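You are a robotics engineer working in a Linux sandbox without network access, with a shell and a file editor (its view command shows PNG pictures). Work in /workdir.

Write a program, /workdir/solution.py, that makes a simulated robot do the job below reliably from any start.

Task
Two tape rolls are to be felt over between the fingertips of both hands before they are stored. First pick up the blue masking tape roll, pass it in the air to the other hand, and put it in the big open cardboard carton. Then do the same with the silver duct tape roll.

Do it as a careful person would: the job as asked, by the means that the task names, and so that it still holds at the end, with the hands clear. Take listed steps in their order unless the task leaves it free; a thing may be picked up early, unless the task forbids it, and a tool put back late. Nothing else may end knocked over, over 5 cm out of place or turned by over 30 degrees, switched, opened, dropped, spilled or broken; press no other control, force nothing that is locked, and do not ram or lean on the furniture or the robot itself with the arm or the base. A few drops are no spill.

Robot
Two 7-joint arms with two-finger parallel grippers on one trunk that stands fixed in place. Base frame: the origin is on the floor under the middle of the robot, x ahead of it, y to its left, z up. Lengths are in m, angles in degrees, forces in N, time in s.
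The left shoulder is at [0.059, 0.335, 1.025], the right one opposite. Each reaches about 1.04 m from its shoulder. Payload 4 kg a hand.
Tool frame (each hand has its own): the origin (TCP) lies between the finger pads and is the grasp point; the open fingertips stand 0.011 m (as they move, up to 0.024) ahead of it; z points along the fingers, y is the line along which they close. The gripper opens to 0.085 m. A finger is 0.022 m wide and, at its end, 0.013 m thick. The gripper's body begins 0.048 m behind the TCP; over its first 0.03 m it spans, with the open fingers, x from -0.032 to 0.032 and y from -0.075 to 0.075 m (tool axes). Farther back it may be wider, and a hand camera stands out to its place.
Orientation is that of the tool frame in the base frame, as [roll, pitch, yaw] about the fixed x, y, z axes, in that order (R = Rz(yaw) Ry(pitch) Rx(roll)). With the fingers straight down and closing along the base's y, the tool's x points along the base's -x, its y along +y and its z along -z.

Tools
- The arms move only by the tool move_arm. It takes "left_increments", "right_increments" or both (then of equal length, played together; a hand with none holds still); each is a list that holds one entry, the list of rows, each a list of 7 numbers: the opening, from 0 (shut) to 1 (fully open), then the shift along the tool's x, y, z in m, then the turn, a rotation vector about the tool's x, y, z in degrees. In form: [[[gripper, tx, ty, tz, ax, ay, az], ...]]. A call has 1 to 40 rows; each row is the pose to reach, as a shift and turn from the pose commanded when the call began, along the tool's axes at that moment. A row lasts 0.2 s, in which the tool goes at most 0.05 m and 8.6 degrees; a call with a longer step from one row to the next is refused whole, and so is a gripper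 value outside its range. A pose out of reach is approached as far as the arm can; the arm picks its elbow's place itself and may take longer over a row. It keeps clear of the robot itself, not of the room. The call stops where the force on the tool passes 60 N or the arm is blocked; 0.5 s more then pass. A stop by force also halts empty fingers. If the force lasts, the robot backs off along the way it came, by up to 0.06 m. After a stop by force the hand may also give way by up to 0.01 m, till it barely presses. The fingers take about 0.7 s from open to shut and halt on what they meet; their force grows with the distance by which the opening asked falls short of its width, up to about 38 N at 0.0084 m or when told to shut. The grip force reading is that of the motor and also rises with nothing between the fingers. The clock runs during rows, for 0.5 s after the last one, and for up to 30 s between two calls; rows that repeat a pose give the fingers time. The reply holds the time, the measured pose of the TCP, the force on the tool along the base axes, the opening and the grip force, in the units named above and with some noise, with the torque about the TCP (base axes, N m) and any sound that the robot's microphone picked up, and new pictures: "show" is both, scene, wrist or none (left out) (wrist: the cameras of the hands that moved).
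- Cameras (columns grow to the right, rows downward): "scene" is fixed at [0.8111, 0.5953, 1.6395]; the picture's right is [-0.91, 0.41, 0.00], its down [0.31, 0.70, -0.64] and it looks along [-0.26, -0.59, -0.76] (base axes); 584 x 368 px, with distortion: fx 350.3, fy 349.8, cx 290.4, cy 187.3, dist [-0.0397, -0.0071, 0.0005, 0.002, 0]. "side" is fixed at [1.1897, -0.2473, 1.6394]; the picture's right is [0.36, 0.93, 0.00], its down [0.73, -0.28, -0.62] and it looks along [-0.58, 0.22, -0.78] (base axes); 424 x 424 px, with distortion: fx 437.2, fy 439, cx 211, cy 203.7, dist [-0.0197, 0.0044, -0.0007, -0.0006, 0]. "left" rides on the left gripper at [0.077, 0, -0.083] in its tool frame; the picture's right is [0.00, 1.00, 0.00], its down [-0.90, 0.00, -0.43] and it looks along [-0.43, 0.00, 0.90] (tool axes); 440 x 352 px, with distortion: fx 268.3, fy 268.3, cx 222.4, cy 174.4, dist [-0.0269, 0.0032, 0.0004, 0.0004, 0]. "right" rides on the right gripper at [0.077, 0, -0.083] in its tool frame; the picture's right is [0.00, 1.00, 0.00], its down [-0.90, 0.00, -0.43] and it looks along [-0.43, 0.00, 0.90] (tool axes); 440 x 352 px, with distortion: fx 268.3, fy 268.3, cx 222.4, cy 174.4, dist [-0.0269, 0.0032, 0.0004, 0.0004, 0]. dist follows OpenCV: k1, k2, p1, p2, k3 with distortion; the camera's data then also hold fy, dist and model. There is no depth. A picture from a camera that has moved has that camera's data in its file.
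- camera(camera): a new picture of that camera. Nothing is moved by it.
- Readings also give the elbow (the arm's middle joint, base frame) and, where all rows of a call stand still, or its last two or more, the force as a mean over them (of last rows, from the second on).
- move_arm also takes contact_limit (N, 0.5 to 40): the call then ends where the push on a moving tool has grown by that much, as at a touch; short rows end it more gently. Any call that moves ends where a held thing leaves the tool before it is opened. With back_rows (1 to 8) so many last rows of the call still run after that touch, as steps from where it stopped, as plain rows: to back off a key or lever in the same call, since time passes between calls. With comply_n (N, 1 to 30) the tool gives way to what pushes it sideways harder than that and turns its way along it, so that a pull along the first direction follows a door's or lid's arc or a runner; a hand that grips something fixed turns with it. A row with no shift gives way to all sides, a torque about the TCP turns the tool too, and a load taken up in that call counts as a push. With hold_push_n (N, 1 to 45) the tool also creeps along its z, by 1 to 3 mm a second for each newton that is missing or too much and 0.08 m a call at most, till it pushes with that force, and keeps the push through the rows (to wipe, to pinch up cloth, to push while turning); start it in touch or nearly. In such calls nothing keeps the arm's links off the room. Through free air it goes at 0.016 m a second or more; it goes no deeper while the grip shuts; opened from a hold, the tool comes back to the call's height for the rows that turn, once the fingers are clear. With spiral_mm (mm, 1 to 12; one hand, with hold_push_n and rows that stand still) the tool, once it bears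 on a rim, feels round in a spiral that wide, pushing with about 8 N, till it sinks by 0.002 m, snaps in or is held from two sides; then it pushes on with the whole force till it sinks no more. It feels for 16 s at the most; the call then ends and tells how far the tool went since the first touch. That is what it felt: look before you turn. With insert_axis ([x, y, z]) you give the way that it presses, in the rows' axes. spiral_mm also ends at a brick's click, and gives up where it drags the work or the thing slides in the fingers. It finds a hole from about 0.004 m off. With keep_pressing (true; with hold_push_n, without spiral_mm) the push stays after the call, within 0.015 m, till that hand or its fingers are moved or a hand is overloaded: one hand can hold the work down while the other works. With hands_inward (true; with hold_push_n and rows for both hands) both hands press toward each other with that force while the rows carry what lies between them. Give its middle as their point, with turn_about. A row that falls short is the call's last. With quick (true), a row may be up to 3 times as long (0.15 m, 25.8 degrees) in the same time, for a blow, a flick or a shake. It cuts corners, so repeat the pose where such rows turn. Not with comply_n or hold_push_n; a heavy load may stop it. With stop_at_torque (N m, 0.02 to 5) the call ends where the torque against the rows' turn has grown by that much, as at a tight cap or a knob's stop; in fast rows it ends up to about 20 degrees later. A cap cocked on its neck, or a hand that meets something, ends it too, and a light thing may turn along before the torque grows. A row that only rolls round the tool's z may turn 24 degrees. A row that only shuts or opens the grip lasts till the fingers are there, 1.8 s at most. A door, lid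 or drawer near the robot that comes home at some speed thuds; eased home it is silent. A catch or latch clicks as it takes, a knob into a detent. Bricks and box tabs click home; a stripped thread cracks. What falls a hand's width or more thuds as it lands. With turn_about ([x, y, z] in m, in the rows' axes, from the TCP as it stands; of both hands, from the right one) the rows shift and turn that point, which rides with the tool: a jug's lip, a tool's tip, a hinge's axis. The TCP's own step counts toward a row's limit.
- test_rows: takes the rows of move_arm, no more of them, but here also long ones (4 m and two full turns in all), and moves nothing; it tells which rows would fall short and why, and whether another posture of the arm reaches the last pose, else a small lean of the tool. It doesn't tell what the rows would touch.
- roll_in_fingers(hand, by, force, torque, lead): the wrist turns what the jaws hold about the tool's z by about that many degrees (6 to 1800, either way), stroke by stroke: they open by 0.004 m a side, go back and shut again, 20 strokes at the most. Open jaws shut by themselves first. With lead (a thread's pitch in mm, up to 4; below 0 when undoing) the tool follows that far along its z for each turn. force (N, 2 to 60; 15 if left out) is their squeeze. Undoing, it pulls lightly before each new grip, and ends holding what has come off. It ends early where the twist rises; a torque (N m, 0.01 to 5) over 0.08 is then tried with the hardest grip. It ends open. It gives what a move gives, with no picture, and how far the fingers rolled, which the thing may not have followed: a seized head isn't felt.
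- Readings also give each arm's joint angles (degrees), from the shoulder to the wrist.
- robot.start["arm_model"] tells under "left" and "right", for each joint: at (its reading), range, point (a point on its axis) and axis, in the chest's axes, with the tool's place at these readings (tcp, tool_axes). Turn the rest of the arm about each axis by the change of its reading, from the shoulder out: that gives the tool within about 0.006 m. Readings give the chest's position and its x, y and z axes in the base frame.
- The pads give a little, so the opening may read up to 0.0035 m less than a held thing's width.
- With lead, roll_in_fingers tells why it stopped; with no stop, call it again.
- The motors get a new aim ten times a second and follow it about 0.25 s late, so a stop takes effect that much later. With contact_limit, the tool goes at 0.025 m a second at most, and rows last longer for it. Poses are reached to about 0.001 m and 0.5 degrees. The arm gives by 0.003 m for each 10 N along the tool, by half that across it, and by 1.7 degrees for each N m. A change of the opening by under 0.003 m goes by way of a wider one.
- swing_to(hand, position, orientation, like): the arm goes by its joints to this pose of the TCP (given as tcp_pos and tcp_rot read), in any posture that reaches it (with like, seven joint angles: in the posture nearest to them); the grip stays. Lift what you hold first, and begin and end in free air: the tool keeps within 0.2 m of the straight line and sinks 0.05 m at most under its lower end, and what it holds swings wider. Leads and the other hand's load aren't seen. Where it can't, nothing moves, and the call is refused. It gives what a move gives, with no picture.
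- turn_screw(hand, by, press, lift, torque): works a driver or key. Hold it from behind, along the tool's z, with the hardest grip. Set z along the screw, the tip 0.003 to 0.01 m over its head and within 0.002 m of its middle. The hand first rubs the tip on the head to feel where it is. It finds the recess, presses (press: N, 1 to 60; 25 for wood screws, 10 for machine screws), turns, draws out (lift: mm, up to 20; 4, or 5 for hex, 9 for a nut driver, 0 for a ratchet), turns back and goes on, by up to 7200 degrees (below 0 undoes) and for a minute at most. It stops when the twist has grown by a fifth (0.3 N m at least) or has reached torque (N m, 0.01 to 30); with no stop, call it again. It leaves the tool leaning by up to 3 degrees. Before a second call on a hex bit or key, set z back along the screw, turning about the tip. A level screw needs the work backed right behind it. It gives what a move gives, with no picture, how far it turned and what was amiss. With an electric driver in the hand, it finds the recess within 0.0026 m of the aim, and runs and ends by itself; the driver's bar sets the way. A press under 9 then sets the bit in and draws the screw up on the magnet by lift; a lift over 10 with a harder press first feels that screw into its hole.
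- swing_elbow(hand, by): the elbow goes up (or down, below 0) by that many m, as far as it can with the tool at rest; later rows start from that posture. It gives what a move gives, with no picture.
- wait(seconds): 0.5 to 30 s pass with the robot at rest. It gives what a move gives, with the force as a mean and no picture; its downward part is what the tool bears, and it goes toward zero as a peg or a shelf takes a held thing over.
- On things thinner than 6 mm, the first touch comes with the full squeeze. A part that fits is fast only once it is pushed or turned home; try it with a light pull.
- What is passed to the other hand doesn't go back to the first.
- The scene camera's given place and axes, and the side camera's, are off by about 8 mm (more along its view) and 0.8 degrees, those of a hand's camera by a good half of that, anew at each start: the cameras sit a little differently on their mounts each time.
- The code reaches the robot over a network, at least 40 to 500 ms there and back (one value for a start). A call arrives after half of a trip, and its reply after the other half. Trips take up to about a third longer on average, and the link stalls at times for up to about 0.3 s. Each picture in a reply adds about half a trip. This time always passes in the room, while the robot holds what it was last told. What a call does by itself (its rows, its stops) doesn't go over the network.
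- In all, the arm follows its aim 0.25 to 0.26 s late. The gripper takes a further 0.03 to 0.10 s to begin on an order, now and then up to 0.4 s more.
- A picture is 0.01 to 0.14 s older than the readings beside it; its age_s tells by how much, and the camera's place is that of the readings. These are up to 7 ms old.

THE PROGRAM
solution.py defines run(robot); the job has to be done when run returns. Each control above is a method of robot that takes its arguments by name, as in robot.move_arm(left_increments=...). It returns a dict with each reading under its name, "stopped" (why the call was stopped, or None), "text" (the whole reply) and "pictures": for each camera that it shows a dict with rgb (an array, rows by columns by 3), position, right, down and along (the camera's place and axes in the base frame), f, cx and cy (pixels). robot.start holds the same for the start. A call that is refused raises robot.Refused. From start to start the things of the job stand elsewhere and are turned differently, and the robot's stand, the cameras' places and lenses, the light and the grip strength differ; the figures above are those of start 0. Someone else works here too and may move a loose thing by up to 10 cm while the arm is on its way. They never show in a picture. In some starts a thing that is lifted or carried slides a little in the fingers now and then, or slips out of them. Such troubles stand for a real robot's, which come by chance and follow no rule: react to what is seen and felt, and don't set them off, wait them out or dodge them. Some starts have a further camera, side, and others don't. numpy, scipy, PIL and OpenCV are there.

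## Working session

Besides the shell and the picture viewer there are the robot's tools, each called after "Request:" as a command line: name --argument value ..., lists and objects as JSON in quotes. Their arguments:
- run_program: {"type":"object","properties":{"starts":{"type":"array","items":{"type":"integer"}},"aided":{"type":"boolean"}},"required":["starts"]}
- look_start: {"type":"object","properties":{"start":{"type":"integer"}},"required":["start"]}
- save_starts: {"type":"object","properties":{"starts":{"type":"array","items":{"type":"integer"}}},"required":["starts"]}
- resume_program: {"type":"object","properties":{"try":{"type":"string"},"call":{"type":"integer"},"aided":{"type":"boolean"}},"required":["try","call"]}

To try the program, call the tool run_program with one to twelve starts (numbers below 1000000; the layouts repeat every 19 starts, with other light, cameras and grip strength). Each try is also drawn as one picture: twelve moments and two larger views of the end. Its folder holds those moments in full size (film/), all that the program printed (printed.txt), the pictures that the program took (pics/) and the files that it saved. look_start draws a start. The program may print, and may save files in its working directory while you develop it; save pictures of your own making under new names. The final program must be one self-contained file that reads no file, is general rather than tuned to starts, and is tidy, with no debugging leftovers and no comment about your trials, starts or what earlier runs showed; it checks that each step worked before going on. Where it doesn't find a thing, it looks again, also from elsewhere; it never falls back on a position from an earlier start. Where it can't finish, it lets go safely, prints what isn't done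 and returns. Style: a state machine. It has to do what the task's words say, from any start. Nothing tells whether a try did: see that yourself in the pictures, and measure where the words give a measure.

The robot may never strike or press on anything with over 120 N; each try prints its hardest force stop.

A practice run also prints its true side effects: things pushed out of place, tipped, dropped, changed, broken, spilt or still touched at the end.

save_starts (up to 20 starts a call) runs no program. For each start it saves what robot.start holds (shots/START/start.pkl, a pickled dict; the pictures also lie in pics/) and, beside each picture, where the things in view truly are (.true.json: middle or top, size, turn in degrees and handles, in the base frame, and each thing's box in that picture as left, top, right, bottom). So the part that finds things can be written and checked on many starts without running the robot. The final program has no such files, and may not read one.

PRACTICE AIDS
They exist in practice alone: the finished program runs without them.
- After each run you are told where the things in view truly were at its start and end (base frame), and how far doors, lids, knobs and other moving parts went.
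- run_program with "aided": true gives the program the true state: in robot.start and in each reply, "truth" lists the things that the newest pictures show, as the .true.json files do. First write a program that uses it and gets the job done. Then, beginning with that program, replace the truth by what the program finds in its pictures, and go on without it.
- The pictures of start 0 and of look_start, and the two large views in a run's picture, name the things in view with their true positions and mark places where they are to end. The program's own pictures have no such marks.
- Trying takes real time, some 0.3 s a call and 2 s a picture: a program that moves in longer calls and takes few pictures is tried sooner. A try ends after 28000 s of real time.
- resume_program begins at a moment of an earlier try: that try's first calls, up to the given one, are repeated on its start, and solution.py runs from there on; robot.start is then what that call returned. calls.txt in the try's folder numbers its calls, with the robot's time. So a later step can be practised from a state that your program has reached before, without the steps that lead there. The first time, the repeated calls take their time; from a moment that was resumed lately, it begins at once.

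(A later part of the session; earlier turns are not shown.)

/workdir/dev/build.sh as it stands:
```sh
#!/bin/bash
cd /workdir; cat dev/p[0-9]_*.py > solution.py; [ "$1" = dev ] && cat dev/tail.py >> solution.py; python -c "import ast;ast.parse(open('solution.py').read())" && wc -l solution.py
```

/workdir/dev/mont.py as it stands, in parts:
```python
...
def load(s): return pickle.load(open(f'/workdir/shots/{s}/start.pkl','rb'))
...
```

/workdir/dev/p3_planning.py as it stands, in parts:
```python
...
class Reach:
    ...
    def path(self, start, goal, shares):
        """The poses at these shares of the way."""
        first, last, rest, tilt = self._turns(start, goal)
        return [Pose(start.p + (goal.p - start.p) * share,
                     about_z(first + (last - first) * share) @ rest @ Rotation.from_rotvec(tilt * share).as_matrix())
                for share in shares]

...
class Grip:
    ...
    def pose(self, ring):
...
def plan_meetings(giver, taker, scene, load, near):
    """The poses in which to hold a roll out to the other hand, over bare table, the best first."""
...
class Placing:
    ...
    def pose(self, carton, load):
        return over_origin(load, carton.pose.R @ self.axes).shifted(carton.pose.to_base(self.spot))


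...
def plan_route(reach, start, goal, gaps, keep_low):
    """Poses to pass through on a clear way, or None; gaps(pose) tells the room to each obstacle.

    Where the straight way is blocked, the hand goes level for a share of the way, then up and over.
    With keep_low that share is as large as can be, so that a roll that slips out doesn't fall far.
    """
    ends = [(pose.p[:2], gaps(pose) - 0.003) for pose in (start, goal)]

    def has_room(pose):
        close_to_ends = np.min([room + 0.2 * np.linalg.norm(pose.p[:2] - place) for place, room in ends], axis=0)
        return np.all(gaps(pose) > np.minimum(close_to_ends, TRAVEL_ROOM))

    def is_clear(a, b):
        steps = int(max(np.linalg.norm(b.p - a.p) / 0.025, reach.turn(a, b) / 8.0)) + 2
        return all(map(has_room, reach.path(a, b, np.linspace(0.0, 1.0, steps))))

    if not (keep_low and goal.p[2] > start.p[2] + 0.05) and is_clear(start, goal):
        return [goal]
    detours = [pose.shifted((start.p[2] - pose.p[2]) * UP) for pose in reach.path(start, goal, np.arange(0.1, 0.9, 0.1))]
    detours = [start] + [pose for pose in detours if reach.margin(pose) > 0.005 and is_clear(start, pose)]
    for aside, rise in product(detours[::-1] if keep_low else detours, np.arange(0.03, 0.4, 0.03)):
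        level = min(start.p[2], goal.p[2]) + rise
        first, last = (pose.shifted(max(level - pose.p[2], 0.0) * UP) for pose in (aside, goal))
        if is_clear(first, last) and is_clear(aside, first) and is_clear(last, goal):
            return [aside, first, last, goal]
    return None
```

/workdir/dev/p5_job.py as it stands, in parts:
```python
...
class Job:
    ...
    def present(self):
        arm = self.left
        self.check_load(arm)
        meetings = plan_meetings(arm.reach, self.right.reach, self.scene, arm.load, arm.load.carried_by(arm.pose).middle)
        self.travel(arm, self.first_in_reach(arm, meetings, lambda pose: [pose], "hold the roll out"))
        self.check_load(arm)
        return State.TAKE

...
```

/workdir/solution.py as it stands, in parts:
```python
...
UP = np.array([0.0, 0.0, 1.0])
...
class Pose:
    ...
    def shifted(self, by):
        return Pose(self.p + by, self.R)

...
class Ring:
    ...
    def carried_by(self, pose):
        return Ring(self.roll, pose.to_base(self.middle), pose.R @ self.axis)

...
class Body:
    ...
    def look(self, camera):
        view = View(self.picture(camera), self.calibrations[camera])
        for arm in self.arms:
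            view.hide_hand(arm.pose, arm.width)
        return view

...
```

```bash
cd /workdir; dev/build.sh; sed -n 1,330p dev/p2_vision.py
```

```text
1497 solution.py

# -------------------------------------------------------------------- pictures

@dataclass(frozen=True)
class Calibration:
    """What was found out about a camera: its colour cast, and how far it sits from its given place."""
    cast: float = 0.0
    mount_error: tuple = (0.0, 0.0, 0.0)


class View:
    """A picture with its camera model, its colours sorted into kinds, and the hands masked out."""

    def __init__(self, picture, calibration=Calibration()):
        axes = np.column_stack([picture["right"], picture["down"], picture["along"]])
        self.pose = Pose(np.asarray(picture["position"], float) + axes @ calibration.mount_error, axes)
        self.focal = np.array([picture["f"], picture.get("fy", picture["f"])])
        self.centre = np.array([picture["cx"], picture["cy"]])
        self.dist = np.asarray(picture.get("dist", np.zeros(5)), float)
        self.rgb = cv2.GaussianBlur(np.asarray(picture["rgb"], np.float32)[..., :3], (0, 0), 0.7) + 8.0
        self.light = np.log(self.rgb.mean(axis=2))
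        self.warmth = np.log(self.rgb[..., 0] / self.rgb[..., 2]) - np.float32(calibration.cast)
        self.clear = np.ones(self.light.shape, np.float32)

        lit = ramp(self.light - np.percentile(self.light, 85), -1.1, -0.8)
        self.blue = ramp(self.warmth, -0.2, -0.45)
        self.silver = ramp(np.abs(self.warmth), 0.2, 0.1) * lit
        self.tan = ramp(self.warmth, 0.1, 0.25) * ramp(self.warmth, 0.8, 0.68)
        self.bare = ramp(np.abs(cv2.blur(self.warmth, (5, 5))), 0.1, 0.05) * cv2.erode(lit, np.ones((3, 3)))
        self.brown = ramp(self.warmth, 0.27, 0.37) * ramp(self.warmth, 0.8, 0.68)

    def hide(self, points, margin=3):
        """Masks out the convex body with these points."""
        points = points[self.pose.to_own(points)[:, 2] > 0.03]
        if len(points) >= 3:
            hull = cv2.convexHull(np.round(self.project(points)).astype(np.int32))
            cv2.fillConvexPoly(self.clear, hull, 0.0)
            cv2.polylines(self.clear, [hull], True, 0.0, 2 * margin + 1)

    def hide_hand(self, pose, width):
        for block in hand_blocks(width):
            self.hide(pose.to_base(block_points(block, 0.02)))

    def project(self, points):
        own = self.pose.to_own(points)
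        flat = own[..., :2] / np.maximum(own[..., 2:], 1e-3)
        x, y = flat[..., 0], flat[..., 1]
        k1, k2, p1, p2, k3 = self.dist
        xx, yy, xy = np.minimum(x * x, 2.0), np.minimum(y * y, 2.0), np.clip(x * y, -1.0, 1.0)
        r2 = np.minimum(xx + yy, 2.0)
        radial = 1.0 + r2 * (k1 + r2 * (k2 + r2 * k3))
        bent = np.stack([x * radial + 2 * p1 * xy + p2 * (r2 + 2 * xx),
                         y * radial + 2 * p2 * xy + p1 * (r2 + 2 * yy)], axis=-1)
        return np.clip(bent * self.focal + self.centre, -5000.0, 5000.0)

    def sees(self, pixels):
        return sample(self.clear, pixels, cv2.BORDER_CONSTANT) > 0.99

    def close_to(self, colour, points, reach):
        """Which points have this colour showing within reach of them."""
        gaps = cv2.distanceTransform((colour * self.clear < 0.5).astype(np.uint8), cv2.DIST_L2, 3)
        pixels, depth = self.project(points), self.pose.to_own(points)[..., 2]
        beyond = np.linalg.norm(pixels - np.clip(pixels, 0, colour.shape[::-1]), axis=-1)
        return (depth > 0.03) & ((sample(gaps, pixels) + beyond) * depth < reach * self.focal[0])

    def find_edges(self, points, tangents, reach, strength):
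        """Looks across lines for the best edge within reach. Gives its pixels, their normals and weights."""
        pixels = self.project(points)
        along = unit(self.project(points + 1e-4 * unit(tangents)) - pixels + 1e-12)
        normals = np.stack([-along[..., 1], along[..., 0]], axis=-1)
        offsets = np.arange(-reach - 1.0, reach + 1.01, 0.25)
        line = pixels[..., None, :] + normals[..., None, :] * offsets[:, None]
        colours = sample(self.rgb, line)
        before, after = colours[..., :-8, :], colours[..., 8:, :]
        change = 2.0 * (before - after) / (before + after).mean(axis=-1, keepdims=True)
        strengths = strength(change[..., 0] - change[..., 2], change.mean(axis=-1))
        strengths *= self.sees(line[..., 4:-4, :])
        offsets = offsets[4:-4]
        best = np.argmax(strengths * (1.0 - 0.3 * (offsets / reach) ** 2), axis=-1)
        found = np.take_along_axis(strengths, best[..., None], axis=-1)[..., 0]
        weights = ramp(found, 0.03, 0.1) * self.sees(pixels) * (best > 0) * (best < len(offsets) - 1)
        return pixels + normals * offsets[best][..., None], normals, weights

    def settle(self, place, freedoms, edges, normals, weights, reach):
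        """The small change that lays the points place(change) on these edges, and which of them then agree."""
        def misses(change):
            return np.sum((self.project(place(change)) - edges) * normals, axis=-1)

        change = least_squares(lambda c: np.append(misses(c) * weights, c * 100), np.zeros(freedoms),
                               loss="cauchy", f_scale=reach / 4, x_scale=0.001, max_nfev=12).x
        return change, (np.abs(misses(change)) < 0.6 * reach) & (weights > 0.15)


def sample(image, pixels, border=cv2.BORDER_REPLICATE):
    """The image's values at these pixels."""
    flat = pixels.reshape(-1, 2).astype(np.float32)
    padded = np.resize(flat, (len(flat) // 1024 + 1, 1024, 2))
    values = cv2.remap(image, padded, None, cv2.INTER_LINEAR, borderMode=border)
    return values.reshape((-1,) + image.shape[2:])[:len(flat)].reshape(pixels.shape[:-1] + image.shape[2:])


def best_apart(scores, places, count, apart, least):
    """The indices of the best few scores whose places lie apart."""
    scores, chosen = scores.copy(), []
    while len(chosen) < count and len(scores) and scores.max() > least:
        chosen.append(int(scores.argmax()))
        scores[np.linalg.norm(places - places[chosen[-1]], axis=1) < apart] = -np.inf
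    return chosen


def colour_cast(picture):
    """The warmth of grey in this camera, from the coolest of the bright things that aren't blue."""
    view = View(picture)
    bright = (view.light > np.median(view.light)) & (view.warmth > -0.35) & (view.rgb.max(axis=2) < 255)
    return float(np.percentile(view.warmth[bright], 20)) if bright.any() else 0.0


def pad_edges(width):
    """Points on and just beside three edges of the light side face of each finger pad, in the tool frame."""
    tip, gap = fingertip(width), 0.0005
    inner, outer, rear = width / 2 + PAD_RUBBER, width / 2 + PAD_THICKNESS, tip - PAD_LENGTH
    on, beside = [], []
    for side in (-1, 1):
        for start, end, inward in (((inner, rear + 0.002), (inner, tip - 0.005), (gap, 0)),
                                   ((outer, rear + 0.002), (outer, tip - 0.014), (-gap, 0)),
                                   ((inner + 0.001, rear), (outer - 0.001, rear), (0, gap))):
            line = np.column_stack([np.full(6, PAD_HALF_WIDTH), np.linspace(start, end, 6)])
            on.append((line + (0, *inward)) * (1, side, 1))
            beside.append((line - (0, *inward)) * (1, side, 1))
    return np.array(on), np.array(beside)


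def mount_error(picture, pose, width):
    """How far a hand's camera sits from its given place, in its own axes, judged by its finger pads."""
    view = View(picture)
    on, beside = (pose.to_base(points) for points in pad_edges(width))
    error = np.zeros(3)
    for reach, step, blur in (((0.014, 0.014, 0.022), 0.001, 1.0), ((0.0015,) * 3, 0.00025, 0.3)):
        light = cv2.GaussianBlur(view.light, (0, 0), blur)
        errors = grid_around(error, reach, (step,) * 3)
        shift = (errors @ view.pose.R.T)[:, None, None]
        contrast = sample(light, view.project(on - shift)) - sample(light, view.project(beside - shift))
        edges = np.tanh(contrast / 0.3).mean(axis=2)
        scores = (edges.mean(axis=1) + edges.min(axis=1)) / 2
        error = errors[scores.argmax()]
    return tuple(error) if scores.max() > 0.55 else None


# --------------------------------------------------------------- finding a roll

def ring_likeness(view, roll, middles, axes, trust=0.0):
    """For each guess, how well the face has the roll's colour and the wall of the bore is tan.

    A wall that doesn't show counts as tan by the share given as trust.
    """
    across = unit(np.cross(axes, [0.6, 0.8, 0.003]))
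    spokes = circle(16)[:, :2] @ np.stack([across, np.cross(axes, across)], axis=1)
    facing = np.sign(np.sum((view.pose.p - middles) * axes, axis=1, keepdims=True))
    outward = (axes * facing)[:, None]
    faces = middles[:, None] + outward * roll.height / 2 + spokes * (roll.outer + roll.core) / 2
    walls = middles[:, None] + outward * (roll.height / 2 - 0.012) + spokes * roll.bore
    on_face, on_wall = view.project(faces), view.project(walls)
    face_shows = view.sees(on_face)
    wall_shows = ramp(np.sum(unit(walls - view.pose.p) * spokes, axis=-1), -0.1, 0.25) * face_shows * view.sees(on_wall)
    face = sample(view.blue if roll.blue else view.silver, on_face)
    wall = np.sum(face * sample(view.tan, on_wall) * wall_shows, axis=1)
    return (np.sum(face * face_shows, axis=1) / (face_shows.sum(axis=1) + 1.0) *
            (wall + 0.5 * trust) / (wall_shows.sum(axis=1) + 0.5))


def ring_circles(ring, eye):
    """The core's edge and the rim of the near face, then those of the far face; and which points show."""
    roll, spokes = ring.roll, circle(72) @ tipped_to(ring.axis).T
    half = ring.axis * roll.height / 2
    points = np.array([ring.middle + lift + spokes * radius for radius, lift in
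                       ((roll.core, half), (roll.outer, half), (roll.bore, -half), (roll.outer, -half))])
    sight = eye - points[2]
    exits = points[2] + sight * (roll.height / np.maximum(sight @ ring.axis, 1e-6))[:, None]
    shows = np.ones(points.shape[:2], bool)
    shows[2] = np.linalg.norm(exits - ring.middle - half, axis=1) < roll.bore - 0.002
    shows[3] = np.sum(unit(eye - points[3]) * spokes, axis=1) > 0.15
    return points, shows


def fit_ring(view, ring):
    """Moves a guess onto the roll's edges. Gives the roll and a score, which is zero unless it is one."""
    def strength(warmer, lighter):
        strengths = np.hypot(warmer, lighter)
        strengths[0] = warmer[0]
        return strengths

    ring = ring.facing(view.pose.p - ring.middle)
    scale = view.focal[0] / np.linalg.norm(view.pose.p - ring.middle)
    for reach in np.clip(scale * np.array([0.006, 0.004, 0.002, 0.001]), 2.0, 12.0):
        points, shows = ring_circles(ring, view.pose.p)
        shows &= view.sees(view.project(points))
        arms, hinges = points - ring.middle, tipped_to(ring.axis)[:, :2] / ring.roll.outer
        edges, normals, weights = view.find_edges(points, np.cross(ring.axis, arms), reach, strength)
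        weights *= shows * np.array([1.0, 1.0, 0.6, 0.6])[:, None]

        def turn(change):
            return Rotation.from_rotvec(hinges @ change[3:]).as_matrix()

        change, agree = view.settle(lambda c: ring.middle + c[:3] + arms @ turn(c).T, 5,
                                    edges, normals, weights, reach)
        ring = Ring(ring.roll, ring.middle + change[:3], turn(change) @ ring.axis)
    share = agree.sum(axis=1) / (shows.sum(axis=1) + 3.0)
    likeness = ring_likeness(view, ring.roll, ring.middle[None], ring.axis[None], trust=0.8)[0]
    is_one = share[0] > 0.7 and share[1:3].max() > 0.45 and shows[0].mean() > 0.22 and likeness > 0.35
    return ring, is_one * agree.sum() / (shows.sum() + 20.0)


def best_ring(view, roll, middles, axes, plausible=lambda ring: True):
    """The roll as found from the most promising of these guesses, or None."""
    axes = np.broadcast_to(axes, middles.shape)
    near = view.close_to(view.tan, middles, roll.core + 0.01)
    if roll.blue:
        near &= view.close_to(view.blue, middles, roll.outer)
    middles, axes = middles[near], axes[near]
    if not len(middles):
        return None
    scores = np.concatenate([ring_likeness(view, roll, middles[i:i + 5000], axes[i:i + 5000])
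                             for i in range(0, len(middles), 5000)])
    places = np.hstack([middles, axes * roll.outer])
    fits = [fit_ring(view, Ring(roll, middles[i], axes[i])) for i in best_apart(scores, places, 5, 0.025, 0.2)]
    fits = [(ring, score) for ring, score in fits if score > 0 and plausible(ring)]
    return max(fits, key=lambda fit: fit[1])[0].facing(UP) if fits else None


def resting_places(roll, level, axis, step):
    """Where the middle of a roll with this axis may be when it rests on a level within the arms' range."""
    height = level + roll.outer * np.hypot(axis[0], axis[1]) + roll.height / 2 * abs(axis[2])
    return grid_around((*WORK_MIDDLE, height), (*WORK_REACH, 0.0), (step, step, 1.0))


def find_flat_ring(view, roll, levels):
    """A roll that lies flat on one of these levels."""
    middles = np.vstack([resting_places(roll, level, UP, 0.007) for level in levels])
    return best_ring(view, roll, middles, UP,
                     lambda ring: ring.facing(UP).tilt < 15 and
                     min(levels) - 0.03 < ring.lowest < max(levels) + 0.06)


def find_tipped_ring(view, roll, level):
    """A roll that leans on something or stands on its tread."""
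    axes = [np.sin(tilt) * way + np.cos(tilt) * UP for tilt in np.radians([22, 45, 68, 90]) for way in circle(16)]
    middles = [resting_places(roll, level, axis, 0.009) for axis in axes]
    return best_ring(view, roll, np.vstack(middles), np.repeat(axes, len(middles[0]), axis=0),
                     lambda ring: level - 0.03 < ring.lowest < level + 0.06)


def find_ring_again(view, expected):
    """A roll that is at or close to its expected place."""
    def close(ring):
        return (np.linalg.norm(ring.middle - expected.middle) < 0.04 and
                angle_between(ring.facing(expected.axis).axis, expected.axis) < 20)

    ring, score = fit_ring(view, expected)
    if not (score > 0 and close(ring)):
        middles = grid_around(expected.middle, (0.028, 0.028, 0.016), (0.004, 0.004, 0.008))
        ring = best_ring(view, expected.roll, middles, expected.axis, close)
    return ring and ring.facing(expected.axis)


def find_held_ring(view, hand, expected):
    """A roll between a hand's fingers, where it may have slid or swung from its expected place."""
    held = expected.seen_from(hand)
    middles, axes = [], []
    for turn in Rotation.from_euler("y", np.arange(-48, 49, 8)[:, None], degrees=True).as_matrix():
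        middles.append(grid_around(turn @ held.middle + (0, 0, 0.008), (0.016, 0, 0.02), (0.004,) * 3))
        axes.append(np.tile(turn @ held.axis, (len(middles[-1]), 1)))

    def between_pads(ring):
        own = ring.seen_from(hand)
        return abs(own.middle[1] - held.middle[1]) < 0.012 and abs(own.axis[1]) < 0.35

    ring, score = fit_ring(view, expected)
    if score > 0 and between_pads(ring):
        return ring.facing(expected.axis)
    ring = best_ring(view, expected.roll, hand.to_base(np.vstack(middles)), np.vstack(axes) @ hand.R.T, between_pads)
    return ring and ring.facing(expected.axis)


# ----------------------------------------------------------- finding the carton

def around_rectangle(half, height, count):
    """Points along the four sides of a level rectangle, and the outward normal at each."""
    points, normals = [], []
    for normal in circle(4).round():
        along = np.cross(UP, normal)
        spread = np.linspace(-0.88, 0.88, count)[:, None] * along
        points.append((normal + spread) * (*half, 0.0) + height * UP)
        normals.append(np.tile(normal, (count, 1)))
    return np.array(points), np.array(normals)


def carton_likeness(view, feet, turn):
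    """For each guess of the carton's foot, how well it is brown inside the rim and not brown around it."""
    def brown(half, height):
        pixels = view.project(feet[:, None] + around_rectangle(half, height, 6)[0].reshape(-1, 3) @ turn.T)
        return sample(view.brown, pixels), view.sees(pixels)

    inside, inside_shows = brown(CARTON_INSIDE - 0.008, CARTON_HEIGHT)
    over, over_shows = brown(CARTON_RIM + 0.015, CARTON_HEIGHT)
    under, under_shows = brown(CARTON_FLAPS + 0.018, 0.0)
    around = np.minimum(np.where(over_shows, over, 1.0), np.where(under_shows, under, 1.0))
    around = np.where(over_shows & under_shows, around, np.minimum(around, 0.6))
    return np.sum((1.5 * inside - 0.5 - around) * inside_shows, axis=1) / (inside_shows.sum(axis=1) + 5.0)


def carton_lines(carton, eye):
    """Points on the four sides of the rim's inner and outer edge and of the floor, their tangents, and which show."""
    eye = carton.pose.to_own(eye)
    inner, normals = around_rectangle(CARTON_INSIDE, CARTON_HEIGHT, 30)
    floor = around_rectangle(CARTON_INSIDE, CARTON_FLOOR, 30)[0]
    exits = floor + (eye - floor) * (CARTON_HEIGHT - CARTON_FLOOR) / (eye[2] - CARTON_FLOOR)
    shows = np.array([np.ones(inner.shape[:2], bool), np.sum((eye - inner) * normals, axis=-1) < 0,
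                      np.all(np.abs(exits[..., :2]) < CARTON_INSIDE - 0.004, axis=-1)])
    points = np.array([inner, inner + normals * CARTON_WALL, floor])
    return carton.pose.to_base(points), np.cross(UP, normals) @ carton.pose.R.T, shows


def fit_carton(view, carton, known):
    """Moves a guess onto the carton's edges. Gives the carton and a score, which is zero unless it is one.

    A known carton keeps its level, and a small part of it is enough to confirm it.
    """
    def strength(warmer, lighter):
        strengths = np.abs(lighter) - np.abs(warmer)
        strengths[1] = warmer[1]
```

```bash
cd /workdir; sed -n 331,700p dev/p2_vision.py
```

```text
        return strengths

    scale = view.focal[0] / (view.pose.p[2] - carton.rim)
    for reach in np.clip(scale * np.array([0.022, 0.012, 0.006, 0.004]), 2.5, 24.0):
        points, tangents, shows = carton_lines(carton, view.pose.p)
        shows &= view.sees(view.project(points))
        edges, normals, weights = view.find_edges(points, tangents, reach, strength)
        weights *= shows * 0.5
        own = carton.pose.to_own(points)

        def moved(change):
            turn = about_z(np.degrees(change[3] / CARTON_RIM[0]))
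            return Pose(carton.pose.p + change[:3] * (1.0, 1.0, not known), turn @ carton.pose.R)

        change, agree = view.settle(lambda c: moved(c).to_base(own), 4, edges, normals, weights, reach)
        carton = Carton(moved(change))
    least = 0 if known else 40
    both_ways = all(agree[:, way::2].sum() >= max(least, 0.5 * shows[:, way::2].sum() - 3) for way in (0, 1))
    inside = view.project(carton.pose.to_base(around_rectangle(CARTON_INSIDE - 0.008, CARTON_HEIGHT, 20)[0]))
    brown = np.sum(sample(view.brown, inside) * view.sees(inside)) / (view.sees(inside).sum() + 2.0)
    is_one = agree[:2].any(axis=0).sum() > 0.7 * shows[0].sum() and agree[2].sum() >= 0.4 * shows[2].sum() - 3
    return carton, (is_one and both_ways and brown > 0.7) * agree.sum() / (shows.sum() + 40.0)


def carton_guesses(views, level):
    """The few places on this level that look most like the carton in all these views."""
    feet = grid_around((*WORK_MIDDLE, level), (*WORK_REACH, 0.0), (0.012, 0.012, 1.0))
    feet = feet[np.any([view.close_to(view.brown, feet + CARTON_HEIGHT * UP, 0.03) for view in views], axis=0)]
    if not len(feet):
        return []
    yaws = np.arange(0.0, 180.0, 6.0)
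    scores = np.array([sum(carton_likeness(view, feet, about_z(yaw)) for view in views) for yaw in yaws])
    return [Carton(Pose(feet[i], about_z(yaws[scores[:, i].argmax()])))
            for i in best_apart(scores.max(axis=0), feet, 3, 0.015, max(0.3, scores.max() - 0.2))]


def find_carton(view, guesses):
    """The carton as found from the best of these guesses, or None."""
    fits = [fit_carton(view, guess, known=False) for guess in guesses]
    carton, score = max(fits, key=lambda fit: fit[1], default=(None, 0.0))
    return carton if score > 0 else None


def find_carton_again(view, expected):
    """The carton if it is at its expected place, or None."""
    carton, score = fit_carton(view, expected, known=True)
    return carton if score > 0 and carton.shift_from(expected) < 0.015 else None


def find_upright_ring(view, roll, carton):
    """A roll that stands on its tread in the carton, judged by the patch of its colour amid the brown."""
    colour = view.blue if roll.blue else ramp(view.warmth, 0.3, 0.2) * (1.0 - view.blue)
    colour = cv2.morphologyEx(colour * view.clear, cv2.MORPH_OPEN, np.ones((5, 5)))
    step = 0.003
    spots = grid_around((0.0, 0.0, CARTON_FLOOR + roll.outer), (*CARTON_INSIDE, 0.0), (step, step, 1.0))
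    patch = spots[sample(colour, view.project(carton.pose.to_base(spots))) > 0.5]
    if len(patch) * step ** 2 < roll.outer * roll.height:
        return None
    narrowest = np.linalg.eigh(np.cov(patch[:, :2].T))[1][:, 0]
    return Ring(roll, patch.mean(axis=0), np.append(narrowest, 0.0)).carried_by(carton.pose)


def find_ring_in_carton(view, roll, carton):
    """A roll that is in the carton, whichever way up, or None."""
    ring = (find_flat_ring(view, roll, [carton.floor, carton.floor + MASKING_TAPE.height]) or
            find_tipped_ring(view, roll, carton.floor) or find_upright_ring(view, roll, carton))
    return ring if ring and carton.holds(ring) else None
```

```bash
cd /workdir; python - <<'E'
p='dev/p1_geometry.py'; s=open(p).read()
doc='''"""Passes two tape rolls from hand to hand and puts them in the open carton, the blue one first.

The left hand pinches a roll's wall, with one finger in the bore, lifts it and holds it out over bare
table. The right hand pinches the opposite wall, takes it over the carton and sets it down by touch.
Rolls and carton are found by fitting their shapes to the edges in the hand cameras' pictures; the
fixed cameras only tell where to look. The state machine is the class Job, at the end.

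Lengths are in m, angles in degrees and forces in N; places are in the base frame unless it says otherwise.
"""
'''
if not s.startswith('"""'): s=doc+s
open(p,'w').write(s)
E
dev/build.sh; awk 'length>120{print FILENAME": "FNR": "length}' dev/p[0-9]_*.py
python - <<'E'
import ast,re,collections
s=open('/workdir/solution.py').read(); t=ast.parse(s)
names=collections.Counter(re.findall(r'[A-Za-z_]\w*',s))
defs=set()
for n in ast.walk(t):
    if isinstance(n,(ast.FunctionDef,ast.ClassDef)): defs.add(n.name)
    if isinstance(n,ast.Name) and isinstance(n.ctx,ast.Store): defs.add(n.id)
    if isinstance(n,ast.Attribute) and isinstance(n.ctx,ast.Store): defs.add(n.attr)
    if isinstance(n,ast.alias): defs.add(n.asname or n.name)
    if isinstance(n,ast.arg): defs.add(n.arg)
print([d for d in defs if names[d]<2])
for f in ast.walk(t):
    if isinstance(f,ast.FunctionDef):
        st={n.id for n in ast.walk(f) if isinstance(n,ast.Name) and isinstance(n.ctx,ast.Store)}|{a.arg for a in f.args.args}
        ld={n.id for n in ast.walk(f) if isinstance(n,ast.Name) and isinstance(n.ctx,ast.Load)}
        u=st-ld-{'_','self'}
        if u: print(f.name,u)
E
grep -n "open(\|pickle\|truth\|import " solution.py
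```

```text
1506 solution.py
dev/p3_planning.py: 295: 121
dev/p5_job.py: 303: 121
['verify', 'finish', 'carry', 'put_back', 'prepare', 'find_roll', 'hand_off', 'survey', 'recover', 'present']
10:from dataclasses import dataclass
11:from enum import Enum, auto
12:from itertools import chain, product
14:import cv2
15:import numpy as np
16:from scipy.optimize import least_squares
17:from scipy.spatial import cKDTree
18:from scipy.spatial.transform import Rotation
```

```bash
cd /workdir; python - <<'E'
p='dev/p3_planning.py'; s=open(p).read()
s=s.replace('''    detours = [pose.shifted((start.p[2] - pose.p[2]) * UP) for pose in reach.path(start, goal, np.arange(0.1, 0.9, 0.1))]
''','''    on_the_way = reach.path(start, goal, np.arange(0.1, 0.9, 0.1))
    detours = [pose.shifted((start.p[2] - pose.p[2]) * UP) for pose in on_the_way]
''')
open(p,'w').write(s)
p='dev/p5_job.py'; s=open(p).read()
s=s.replace('''        meetings = plan_meetings(arm.reach, self.right.reach, self.scene, arm.load, arm.load.carried_by(arm.pose).middle)
''','''        near = arm.load.carried_by(arm.pose).middle
        meetings = plan_meetings(arm.reach, self.right.reach, self.scene, arm.load, near)
''')
open(p,'w').write(s)
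E
dev/build.sh; awk 'length>120' solution.py; cp solution.py dev/final_a.py; md5sum solution.py
```

```text
1508 solution.py
15a776aad1a3b8afc10515991ab3acc8  solution.py
```

Request:
run_program --starts '[111,300,301,302,303,304,305,306,307,308,309,310]'

```text
start 111: the program ran to its end; ended at 269 s after 122 calls; force stops 0; side effects: none; picture: runs/016_start111/film.png
truly, at the start (base frame, m): masking tape middle [0.678, 0.234, 0.722], turned -48.0 degrees; carton top [0.615, -0.239, 0.716], turned -91.0 degrees; duct tape middle [0.701, 0.418, 0.734], turned -111.0 degrees
truly, at the end (base frame, m): masking tape middle [0.592, -0.173, 0.728], turned -144.0 degrees; carton top [0.615, -0.239, 0.716], turned -91.0 degrees; duct tape middle [0.618, -0.297, 0.74], turned 75.0 degrees
truly, parts that move: left side wall front tab turns from 0 (shut) to 60 (open) degrees: -0 at the start, -0 to -0 on the way, -0 at the end; left side wall turns from 0 (shut) to 90 (open) degrees: 2.2 at the start, 2.2 to 2.2 on the way, 2.2 at the end; left front corner flap tab turns from 0 (shut) to 60 (open) degrees: -0 at the start, -0 to -0 on the way, -0 at the end; left back corner flap turns from 0 (shut) to 90 (open) degrees: 0.1 at the start, 0.1 to 0.1 on the way, 0.1 at the end; left front corner flap turns from 0 (shut) to 90 (open) degrees: 1.1 at the start, 1.1 to 1.1 on the way, 1.1 at the end; left front corner flap turns from 0 (shut) to 90 (open) degrees: 3.6 at the start, 3.6 to 3.6 on the way, 3.6 at the end; left side wall front tab turns from 0 (shut) to 60 (open) degrees: -0 at the start, -0 to -0 on the way, -0 at the end; left front corner flap tab turns from 0 (shut) to 60 (open) degrees: -0 at the start,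 -0 to -0 on the way, -0 at the end
PRESENT: the roll slipped out of the left hand
The blue masking tape roll was passed and is in the carton.
LOWER: the roll has shifted in the fingers
The silver duct tape roll was passed and is in the carton.
Done: both rolls were passed from hand to hand and are in the carton.

start 300: the program ran to its end; ended at 236 s after 94 calls; force stops 0; side effects: none; picture: runs/016_start300/film.png
truly, at the start (base frame, m): masking tape middle [0.619, 0.14, 0.722], turned -14.0 degrees; carton top [0.647, -0.243, 0.716], turned -5.0 degrees; duct tape middle [0.663, 0.38, 0.734], turned 25.0 degrees; open cardboard box middle [0.649, -0.246, 0.785], turned -5.0 degrees
truly, at the end (base frame, m): masking tape middle [0.713, -0.258, 0.728], turned -112.0 degrees; carton top [0.647, -0.243, 0.716], turned -5.0 degrees; duct tape middle [0.588, -0.213, 0.74], turned -60.0 degrees
truly, parts that move: left side wall front tab turns from 0 (shut) to 60 (open) degrees: -0 at the start, -0 to -0 on the way, -0 at the end; left side wall rear tab turns from 0 (shut) to 60 (open) degrees: -0 at the start, -0 to -0 on the way, -0 at the end; left side wall turns from 0 (shut) to 90 (open) degrees: 2.2 at the start, 2.2 to 2.2 on the way, 2.2 at the end; left back corner flap turns from 0 (shut) to 90 (open) degrees: 0.1 at the start, 0.1 to 0.1 on the way, 0.1 at the end; left back corner flap tab turns from 0 (shut) to 60 (open) degrees: -0 at the start, -0 to -0 on the way, -0 at the end; left front corner flap turns from 0 (shut) to 90 (open) degrees: 1.1 at the start, 1.1 to 1.1 on the way, 1.1 at the end; left front corner flap tab turns from 0 (shut) to 60 (open) degrees: -0 at the start, -0 to -0 on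 the way, -0 at the end; left front corner flap turns from 0 (shut) to 90 (open) degrees: 3.6 at the start, 3.6 to 3.6 on the way, 3.6 at the end
The blue masking tape roll was passed and is in the carton.
The silver duct tape roll was passed and is in the carton.
Done: both rolls were passed from hand to hand and are in the carton.

start 301: the program ran to its end; ended at 218 s after 102 calls; force stops 0; side effects: none; picture: runs/016_start301/film.png
truly, at the start (base frame, m): masking tape middle [0.678, 0.234, 0.722], turned -48.0 degrees; carton top [0.615, -0.239, 0.716], turned -91.0 degrees; duct tape middle [0.701, 0.418, 0.734], turned -111.0 degrees; open cardboard box middle [0.612, -0.241, 0.785], turned -91.0 degrees
truly, at the end (base frame, m): masking tape middle [0.591, -0.173, 0.728], turned -111.0 degrees; carton top [0.615, -0.239, 0.716], turned -91.0 degrees; duct tape middle [0.639, -0.294, 0.74], turned 103.0 degrees
truly, parts that move: left side wall rear tab turns from 0 (shut) to 60 (open) degrees: -0 at the start, -0 to -0 on the way, -0 at the end; left side wall front tab turns from 0 (shut) to 60 (open) degrees: -0 at the start, -0 to -0 on the way, -0 at the end; left side wall turns from 0 (shut) to 90 (open) degrees: 2.2 at the start, 2.2 to 2.2 on the way, 2.2 at the end; left back corner flap turns from 0 (shut) to 90 (open) degrees: 0.1 at the start, 0.1 to 0.1 on the way, 0.1 at the end; left back corner flap tab turns from 0 (shut) to 60 (open) degrees: -0 at the start, -0 to -0 on the way, -0 at the end; left front corner flap tab turns from 0 (shut) to 60 (open) degrees: -0 at the start, -0 to -0 on the way, -0 at the end; left front corner flap turns from 0 (shut) to 90 (open) degrees: 1.1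 at the start, 1.1 to 1.1 on the way, 1.1 at the end; left front corner flap turns from 0 (shut) to 90 (open) degrees: 3.6 at the start, 3.6 to 3.6 on the way, 3.6 at the end
The blue masking tape roll was passed and is in the carton.
LOWER: the roll has shifted in the fingers
The silver duct tape roll was passed and is in the carton.
Done: both rolls were passed from hand to hand and are in the carton.

start 302: the program ran to its end; ended at 276 s after 111 calls; force stops 0; side effects: none; picture: runs/016_start302/film.png
truly, at the start (base frame, m): masking tape middle [0.677, 0.157, 0.722], turned -98.0 degrees; carton top [0.696, -0.253, 0.716], turned 85.0 degrees; duct tape middle [0.712, 0.347, 0.734], turned 4.0 degrees
truly, at the end (base frame, m): masking tape middle [0.696, -0.187, 0.728], turned 171.0 degrees; carton top [0.696, -0.253, 0.716], turned 85.0 degrees; duct tape middle [0.713, -0.312, 0.74], turned -168.0 degrees
truly, parts that move: left side wall turns from 0 (shut) to 90 (open) degrees: 2.2 at the start, 2.2 to 2.2 on the way, 2.2 at the end; left front corner flap tab turns from 0 (shut) to 60 (open) degrees: -0 at the start, -0 to -0 on the way, -0 at the end; left front corner flap turns from 0 (shut) to 90 (open) degrees: 1.1 at the start, 1.1 to 1.1 on the way, 1.1 at the end; left front corner flap turns from 0 (shut) to 90 (open) degrees: 3.6 at the start, 3.6 to 3.6 on the way, 3.6 at the end; left side wall front tab turns from 0 (shut) to 60 (open) degrees: -0 at the start, -0 to -0 on the way, -0 at the end; left back corner flap turns from 0 (shut) to 90 (open) degrees: 0.1 at the start, 0.1 to 0.1 on the way, 0.1 at the end; front wall turns from 0 (shut) to 90 (open) degrees: 0 at the start, 0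 to 0 on the way, 0 at the end; front wall turns from 0 (shut) to 90 (open) degrees: 0 at the start, 0 to 0 on the way, 0 at the end
The blue masking tape roll was passed and is in the carton.
PICK: the silver duct tape roll isn't seen where it was
LOWER: the roll has shifted in the fingers
The silver duct tape roll was passed and is in the carton.
Done: both rolls were passed from hand to hand and are in the carton.

start 303: the program ran to its end; ended at 272 s after 112 calls; force stops 0; side effects: none; picture: runs/016_start303/film.png
truly, at the start (base frame, m): masking tape middle [0.714, 0.081, 0.722], turned -62.0 degrees; carton top [0.737, -0.263, 0.716], turned -76.0 degrees; duct tape middle [0.777, 0.322, 0.734], turned 68.0 degrees
truly, at the end (base frame, m): masking tape middle [0.716, -0.201, 0.728], turned -129.0 degrees; carton top [0.737, -0.263, 0.716], turned -76.0 degrees; duct tape middle [0.776, -0.314, 0.74], turned -63.0 degrees
truly, parts that move: left front corner flap tab turns from 0 (shut) to 60 (open) degrees: -0 at the start, -0 to -0 on the way, -0 at the end; left front corner flap turns from 0 (shut) to 90 (open) degrees: 3.6 at the start, 3.6 to 3.6 on the way, 3.6 at the end; left front corner flap turns from 0 (shut) to 90 (open) degrees: 1.1 at the start, 1.1 to 1.1 on the way, 1.1 at the end; left side wall front tab turns from 0 (shut) to 60 (open) degrees: -0 at the start, -0 to -0 on the way, -0 at the end; left side wall rear tab turns from 0 (shut) to 60 (open) degrees: -0 at the start, -0 to -0 on the way, -0 at the end; left side wall front tab turns from 0 (shut) to 60 (open) degrees: -0 at the start, -0 to -0 on the way, -0 at the end; front wall turns from 0 (shut) to 90 (open) degrees: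 0 at the start, 0 to 0 on the way, 0 at the end; left side wall turns from 0 (shut) to 90 (open) degrees: 2.2 at the start, 2.2 to 2.5 on the way, 2.2 at the end
The blue masking tape roll was passed and is in the carton.
PICK: the roll slipped out of the left hand
The silver duct tape roll was passed and is in the carton.
Done: both rolls were passed from hand to hand and are in the carton.

start 304: the program ran to its end; ended at 229 s after 94 calls; force stops 0; side effects: none; picture: runs/016_start304/film.png
truly, at the start (base frame, m): masking tape middle [0.627, 0.144, 0.722], turned 86.0 degrees; carton top [0.664, -0.269, 0.716], turned 83.0 degrees; duct tape middle [0.673, 0.316, 0.734], turned 76.0 degrees; open cardboard box middle [0.667, -0.267, 0.785], turned 83.0 degrees
truly, at the end (base frame, m): masking tape middle [0.667, -0.204, 0.728], turned 1.0 degrees; carton top [0.664, -0.269, 0.716], turned 83.0 degrees; duct tape middle [0.682, -0.331, 0.74], turned -96.0 degrees
truly, parts that move: left front corner flap tab turns from 0 (shut) to 60 (open) degrees: -0 at the start, -0 to -0 on the way, -0 at the end; left side wall turns from 0 (shut) to 90 (open) degrees: 2.2 at the start, 2.2 to 2.2 on the way, 2.2 at the end; left front corner flap turns from 0 (shut) to 90 (open) degrees: 1.1 at the start, 1.1 to 1.1 on the way, 1.1 at the end; left front corner flap turns from 0 (shut) to 90 (open) degrees: 3.6 at the start, 3.6 to 3.6 on the way, 3.6 at the end; left side wall front tab turns from 0 (shut) to 60 (open) degrees: -0 at the start, -0 to -0 on the way, -0 at the end; front wall turns from 0 (shut) to 90 (open) degrees: 0 at the start, 0 to 0 on the way, 0 at the end; front wall turns from 0 (shut) to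 90 (open) degrees: 0 at the start, 0 to 0 on the way, 0 at the end; left back corner flap turns from 0 (shut) to 90 (open) degrees: 0.1 at the start, 0.1 to 0.1 on the way, 0.1 at the end
The blue masking tape roll was passed and is in the carton.
The silver duct tape roll was passed and is in the carton.
Done: both rolls were passed from hand to hand and are in the carton.

start 305: the program ran to its end; ended at 262 s after 104 calls; force stops 0; side effects: none; picture: runs/016_start305/film.png
truly, at the start (base frame, m): masking tape middle [0.748, 0.119, 0.722], turned -30.0 degrees; carton top [0.675, -0.49, 0.716], turned 91.0 degrees; duct tape middle [0.763, 0.349, 0.734], turned -81.0 degrees
truly, at the end (base frame, m): masking tape middle [0.669, -0.555, 0.728], turned 156.0 degrees; carton top [0.675, -0.49, 0.716], turned 91.0 degrees; duct tape middle [0.701, -0.429, 0.74], turned -179.0 degrees; open cardboard box middle [0.678, -0.488, 0.785], turned 91.0 degrees
truly, parts that move: left side wall turns from 0 (shut) to 90 (open) degrees: 2.2 at the start, 2.2 to 2.5 on the way, 2.2 at the end; left back corner flap turns from 0 (shut) to 90 (open) degrees: 0.1 at the start, 0.1 to 0.1 on the way, 0.1 at the end; left lid side flap turns from 0 (shut) to 90 (open) degrees: -0 at the start, -0 to -0 on the way, -0 at the end; left front corner flap tab turns from 0 (shut) to 60 (open) degrees: 0 at the start, 0 to 0 on the way, 0 at the end; left front corner flap turns from 0 (shut) to 90 (open) degrees: 1.1 at the start, 1.1 to 1.1 on the way, 1.1 at the end; left front corner flap turns from 0 (shut) to 90 (open) degrees: 3.6 at the start, 3.6 to 3.6 on the way, 3.6 at the end; left front corner flap tab turns from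 0 (shut) to 60 (open) degrees: -0 at the start, -0 to -0 on the way, -0 at the end; left front corner flap turns from 0 (shut) to 90 (open) degrees: 178.2 at the start, 178.2 to 178.2 on the way, 178.2 at the end
PICK: the blue masking tape roll isn't seen where it was
The blue masking tape roll was passed and is in the carton.
The silver duct tape roll was passed and is in the carton.
Done: both rolls were passed from hand to hand and are in the carton.

start 306: the program ran to its end; ended at 247 s after 104 calls; force stops 0; side effects: none; picture: runs/016_start306/film.png
truly, at the start (base frame, m): masking tape middle [0.741, -0.053, 0.722], turned 82.0 degrees; carton top [0.674, -0.302, 0.716], turned 85.0 degrees; duct tape middle [0.794, 0.24, 0.734], turned 173.0 degrees
truly, at the end (base frame, m): masking tape middle [0.663, -0.367, 0.728], turned -105.0 degrees; carton top [0.674, -0.302, 0.716], turned 85.0 degrees; duct tape middle [0.703, -0.246, 0.74], turned 68.0 degrees
truly, parts that move: left front corner flap tab turns from 0 (shut) to 60 (open) degrees: -0 at the start, -0 to -0 on the way, -0 at the end; left front corner flap turns from 0 (shut) to 90 (open) degrees: 3.6 at the start, 3.6 to 3.6 on the way, 3.6 at the end; left front corner flap turns from 0 (shut) to 90 (open) degrees: 1.1 at the start, 1.1 to 1.1 on the way, 1.1 at the end; front wall turns from 0 (shut) to 90 (open) degrees: 0 at the start, 0 to 0 on the way, 0 at the end; left side wall front tab turns from 0 (shut) to 60 (open) degrees: -0 at the start, -0 to -0 on the way, -0 at the end; left side wall front tab turns from 0 (shut) to 60 (open) degrees: -0 at the start, -0 to -0 on the way, -0 at the end; right front corner flap tab turns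 from 0 (shut) to 60 (open) degrees: 0.1 at the start, 0.1 to 0.1 on the way, 0.1 at the end; left side wall turns from 0 (shut) to 90 (open) degrees: 2.2 at the start, 2.2 to 2.2 on the way, 2.2 at the end
PICK: the blue masking tape roll isn't seen where it was
The blue masking tape roll was passed and is in the carton.
The silver duct tape roll was passed and is in the carton.
Done: both rolls were passed from hand to hand and are in the carton.

start 307: the program ran to its end; ended at 220 s after 94 calls; force stops 0; side effects: none; picture: runs/016_start307/film.png
truly, at the start (base frame, m): masking tape middle [0.664, 0.061, 0.722], turned -141.0 degrees; carton top [0.743, -0.238, 0.716], turned 92.0 degrees; duct tape middle [0.702, 0.306, 0.734], turned -35.0 degrees
truly, at the end (base frame, m): masking tape middle [0.716, -0.172, 0.728], turned 159.0 degrees; carton top [0.743, -0.238, 0.716], turned 92.0 degrees; duct tape middle [0.767, -0.293, 0.74], turned 166.0 degrees
truly, parts that move: left front corner flap tab turns from 0 (shut) to 60 (open) degrees: -0 at the start, -0 to -0 on the way, -0 at the end; left front corner flap turns from 0 (shut) to 90 (open) degrees: 3.6 at the start, 3.6 to 3.6 on the way, 3.6 at the end; left front corner flap turns from 0 (shut) to 90 (open) degrees: 1.1 at the start, 1.1 to 1.1 on the way, 1.1 at the end; left side wall front tab turns from 0 (shut) to 60 (open) degrees: -0 at the start, -0 to -0 on the way, -0 at the end; front wall turns from 0 (shut) to 90 (open) degrees: 0 at the start, 0 to 0 on the way, 0 at the end; front wall turns from 0 (shut) to 90 (open) degrees: 0 at the start, 0 to 0 on the way, 0 at the end; left side wall front tab turns from 0 (shut) to 60 (open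) degrees: -0 at the start, -0 to -0 on the way, -0 at the end; left front corner flap tab turns from 0 (shut) to 60 (open) degrees: -0 at the start, -0 to -0 on the way, -0 at the end
The blue masking tape roll was passed and is in the carton.
The silver duct tape roll was passed and is in the carton.
Done: both rolls were passed from hand to hand and are in the carton.

start 308: the program ran to its end; ended at 241 s after 96 calls; force stops 0; side effects: none; picture: runs/016_start308/film.png
truly, at the start (base frame, m): masking tape middle [0.679, -0.008, 0.722], turned -154.0 degrees; carton top [0.67, -0.28, 0.716], turned -90.0 degrees; duct tape middle [0.71, 0.292, 0.734], turned -106.0 degrees
truly, at the end (base frame, m): masking tape middle [0.645, -0.214, 0.728], turned 143.0 degrees; carton top [0.67, -0.28, 0.716], turned -90.0 degrees; duct tape middle [0.691, -0.335, 0.74], turned 90.0 degrees
truly, parts that move: left front corner flap tab turns from 0 (shut) to 60 (open) degrees: -0 at the start, -0 to -0 on the way, -0 at the end; left front corner flap turns from 0 (shut) to 90 (open) degrees: 3.6 at the start, 3.6 to 178.2 on the way, 3.6 at the end; left front corner flap turns from 0 (shut) to 90 (open) degrees: 3.6 at the start, 3.6 to 3.6 on the way, 3.6 at the end; left front corner flap turns from 0 (shut) to 90 (open) degrees: 1.1 at the start, 1.1 to 1.1 on the way, 1.1 at the end; front wall turns from 0 (shut) to 90 (open) degrees: 0 at the start, 0 to 0 on the way, 0 at the end; left side wall front tab turns from 0 (shut) to 60 (open) degrees: -0 at the start, -0 to -0 on the way, -0 at the end; right front corner flap tab turns from 0 (shut) to 60 (open) degrees: 0.1 at the start, 0.1 to 0.1 on the way, 0.1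 at the end; left side wall front tab turns from 0 (shut) to 60 (open) degrees: -0 at the start, -0 to -0 on the way, -0 at the end
The blue masking tape roll was passed and is in the carton.
The silver duct tape roll was passed and is in the carton.
Done: both rolls were passed from hand to hand and are in the carton.

start 309: the program ran to its end; ended at 244 s after 103 calls; force stops 0; side effects: none; picture: runs/016_start309/film.png
truly, at the start (base frame, m): masking tape middle [0.618, 0.064, 0.722], turned 144.0 degrees; carton top [0.598, -0.182, 0.716], turned -172.0 degrees; duct tape middle [0.686, 0.366, 0.734], turned -68.0 degrees
truly, at the end (base frame, m): masking tape middle [0.666, -0.198, 0.728], turned 42.0 degrees; carton top [0.598, -0.182, 0.716], turned -172.0 degrees; duct tape middle [0.538, -0.185, 0.74], turned -67.0 degrees
truly, parts that move: left front corner flap tab turns from 0 (shut) to 60 (open) degrees: -0 at the start, -0 to -0 on the way, -0 at the end; left front corner flap turns from 0 (shut) to 90 (open) degrees: 3.6 at the start, 3.6 to 3.6 on the way, 3.6 at the end; left front corner flap turns from 0 (shut) to 90 (open) degrees: 1.1 at the start, 1.1 to 1.1 on the way, 1.1 at the end; front wall turns from 0 (shut) to 90 (open) degrees: 0 at the start, 0 to 0 on the way, 0 at the end; left side wall front tab turns from 0 (shut) to 60 (open) degrees: -0 at the start, -0 to -0 on the way, -0 at the end; left side wall front tab turns from 0 (shut) to 60 (open) degrees: -0 at the start, -0 to -0 on the way, -0 at the end; right front corner flap tab turns from 0 (shut) to 60 (open) degrees: 0.1 at the start, 0.1 to 0.1 on the way, 0.1 at the end; left side wall front tab turns from 0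 (shut) to 60 (open) degrees: -0 at the start, -0 to -0 on the way, -0 at the end
PICK: the blue masking tape roll isn't seen where it was
The blue masking tape roll was passed and is in the carton.
The silver duct tape roll was passed and is in the carton.
Done: both rolls were passed from hand to hand and are in the carton.

start 310: the program ran to its end; ended at 393 s after 172 calls; force stops 0; side effects: none; picture: runs/016_start310/film.png
truly, at the start (base frame, m): masking tape middle [0.684, -0.032, 0.722], turned 101.0 degrees; carton top [0.642, -0.35, 0.716], turned -175.0 degrees; duct tape middle [0.741, 0.255, 0.734], turned 128.0 degrees; open cardboard box middle [0.64, -0.348, 0.785], turned -175.0 degrees
truly, at the end (base frame, m): masking tape middle [0.71, -0.368, 0.728], turned 27.0 degrees; carton top [0.642, -0.35, 0.716], turned -175.0 degrees; duct tape middle [0.585, -0.333, 0.74], turned 141.0 degrees; open cardboard box middle [0.64, -0.348, 0.785], turned -175.0 degrees
truly, parts that move: left front corner flap tab turns from 0 (shut) to 60 (open) degrees: -0 at the start, -0 to -0 on the way, -0 at the end; left front corner flap turns from 0 (shut) to 90 (open) degrees: 3.6 at the start, 3.6 to 3.6 on the way, 3.6 at the end; left front corner flap turns from 0 (shut) to 90 (open) degrees: 1.1 at the start, 1.1 to 1.1 on the way, 1.1 at the end; left front corner flap tab turns from 0 (shut) to 60 (open) degrees: -0 at the start, -0 to -0 on the way, -0 at the end; left side wall front tab turns from 0 (shut) to 60 (open) degrees: -0 at the start, -0 to -0 on the way, -0 at the end; left side wall turns from 0 (shut) to 90 (open) degrees: 2.2 at the start, 2.2 to 2.2 on the way, 2.2 at the end; left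 side wall rear tab turns from 0 (shut) to 60 (open) degrees: -0 at the start, -0 to -0 on the way, -0 at the end; left side wall front tab turns from 0 (shut) to 60 (open) degrees: -0 at the start, -0 to -0 on the way, -0 at the end
LOWER: the roll has shifted in the fingers
The blue masking tape roll was passed and is in the carton.
PICK: the roll slipped out of the left hand
PICK: the roll slipped out of the left hand
PICK: the roll slipped out of the left hand
PRESENT: the roll slipped out of the left hand
The silver duct tape roll was passed and is in the carton.
Done: both rolls were passed from hand to hand and are in the carton.
```

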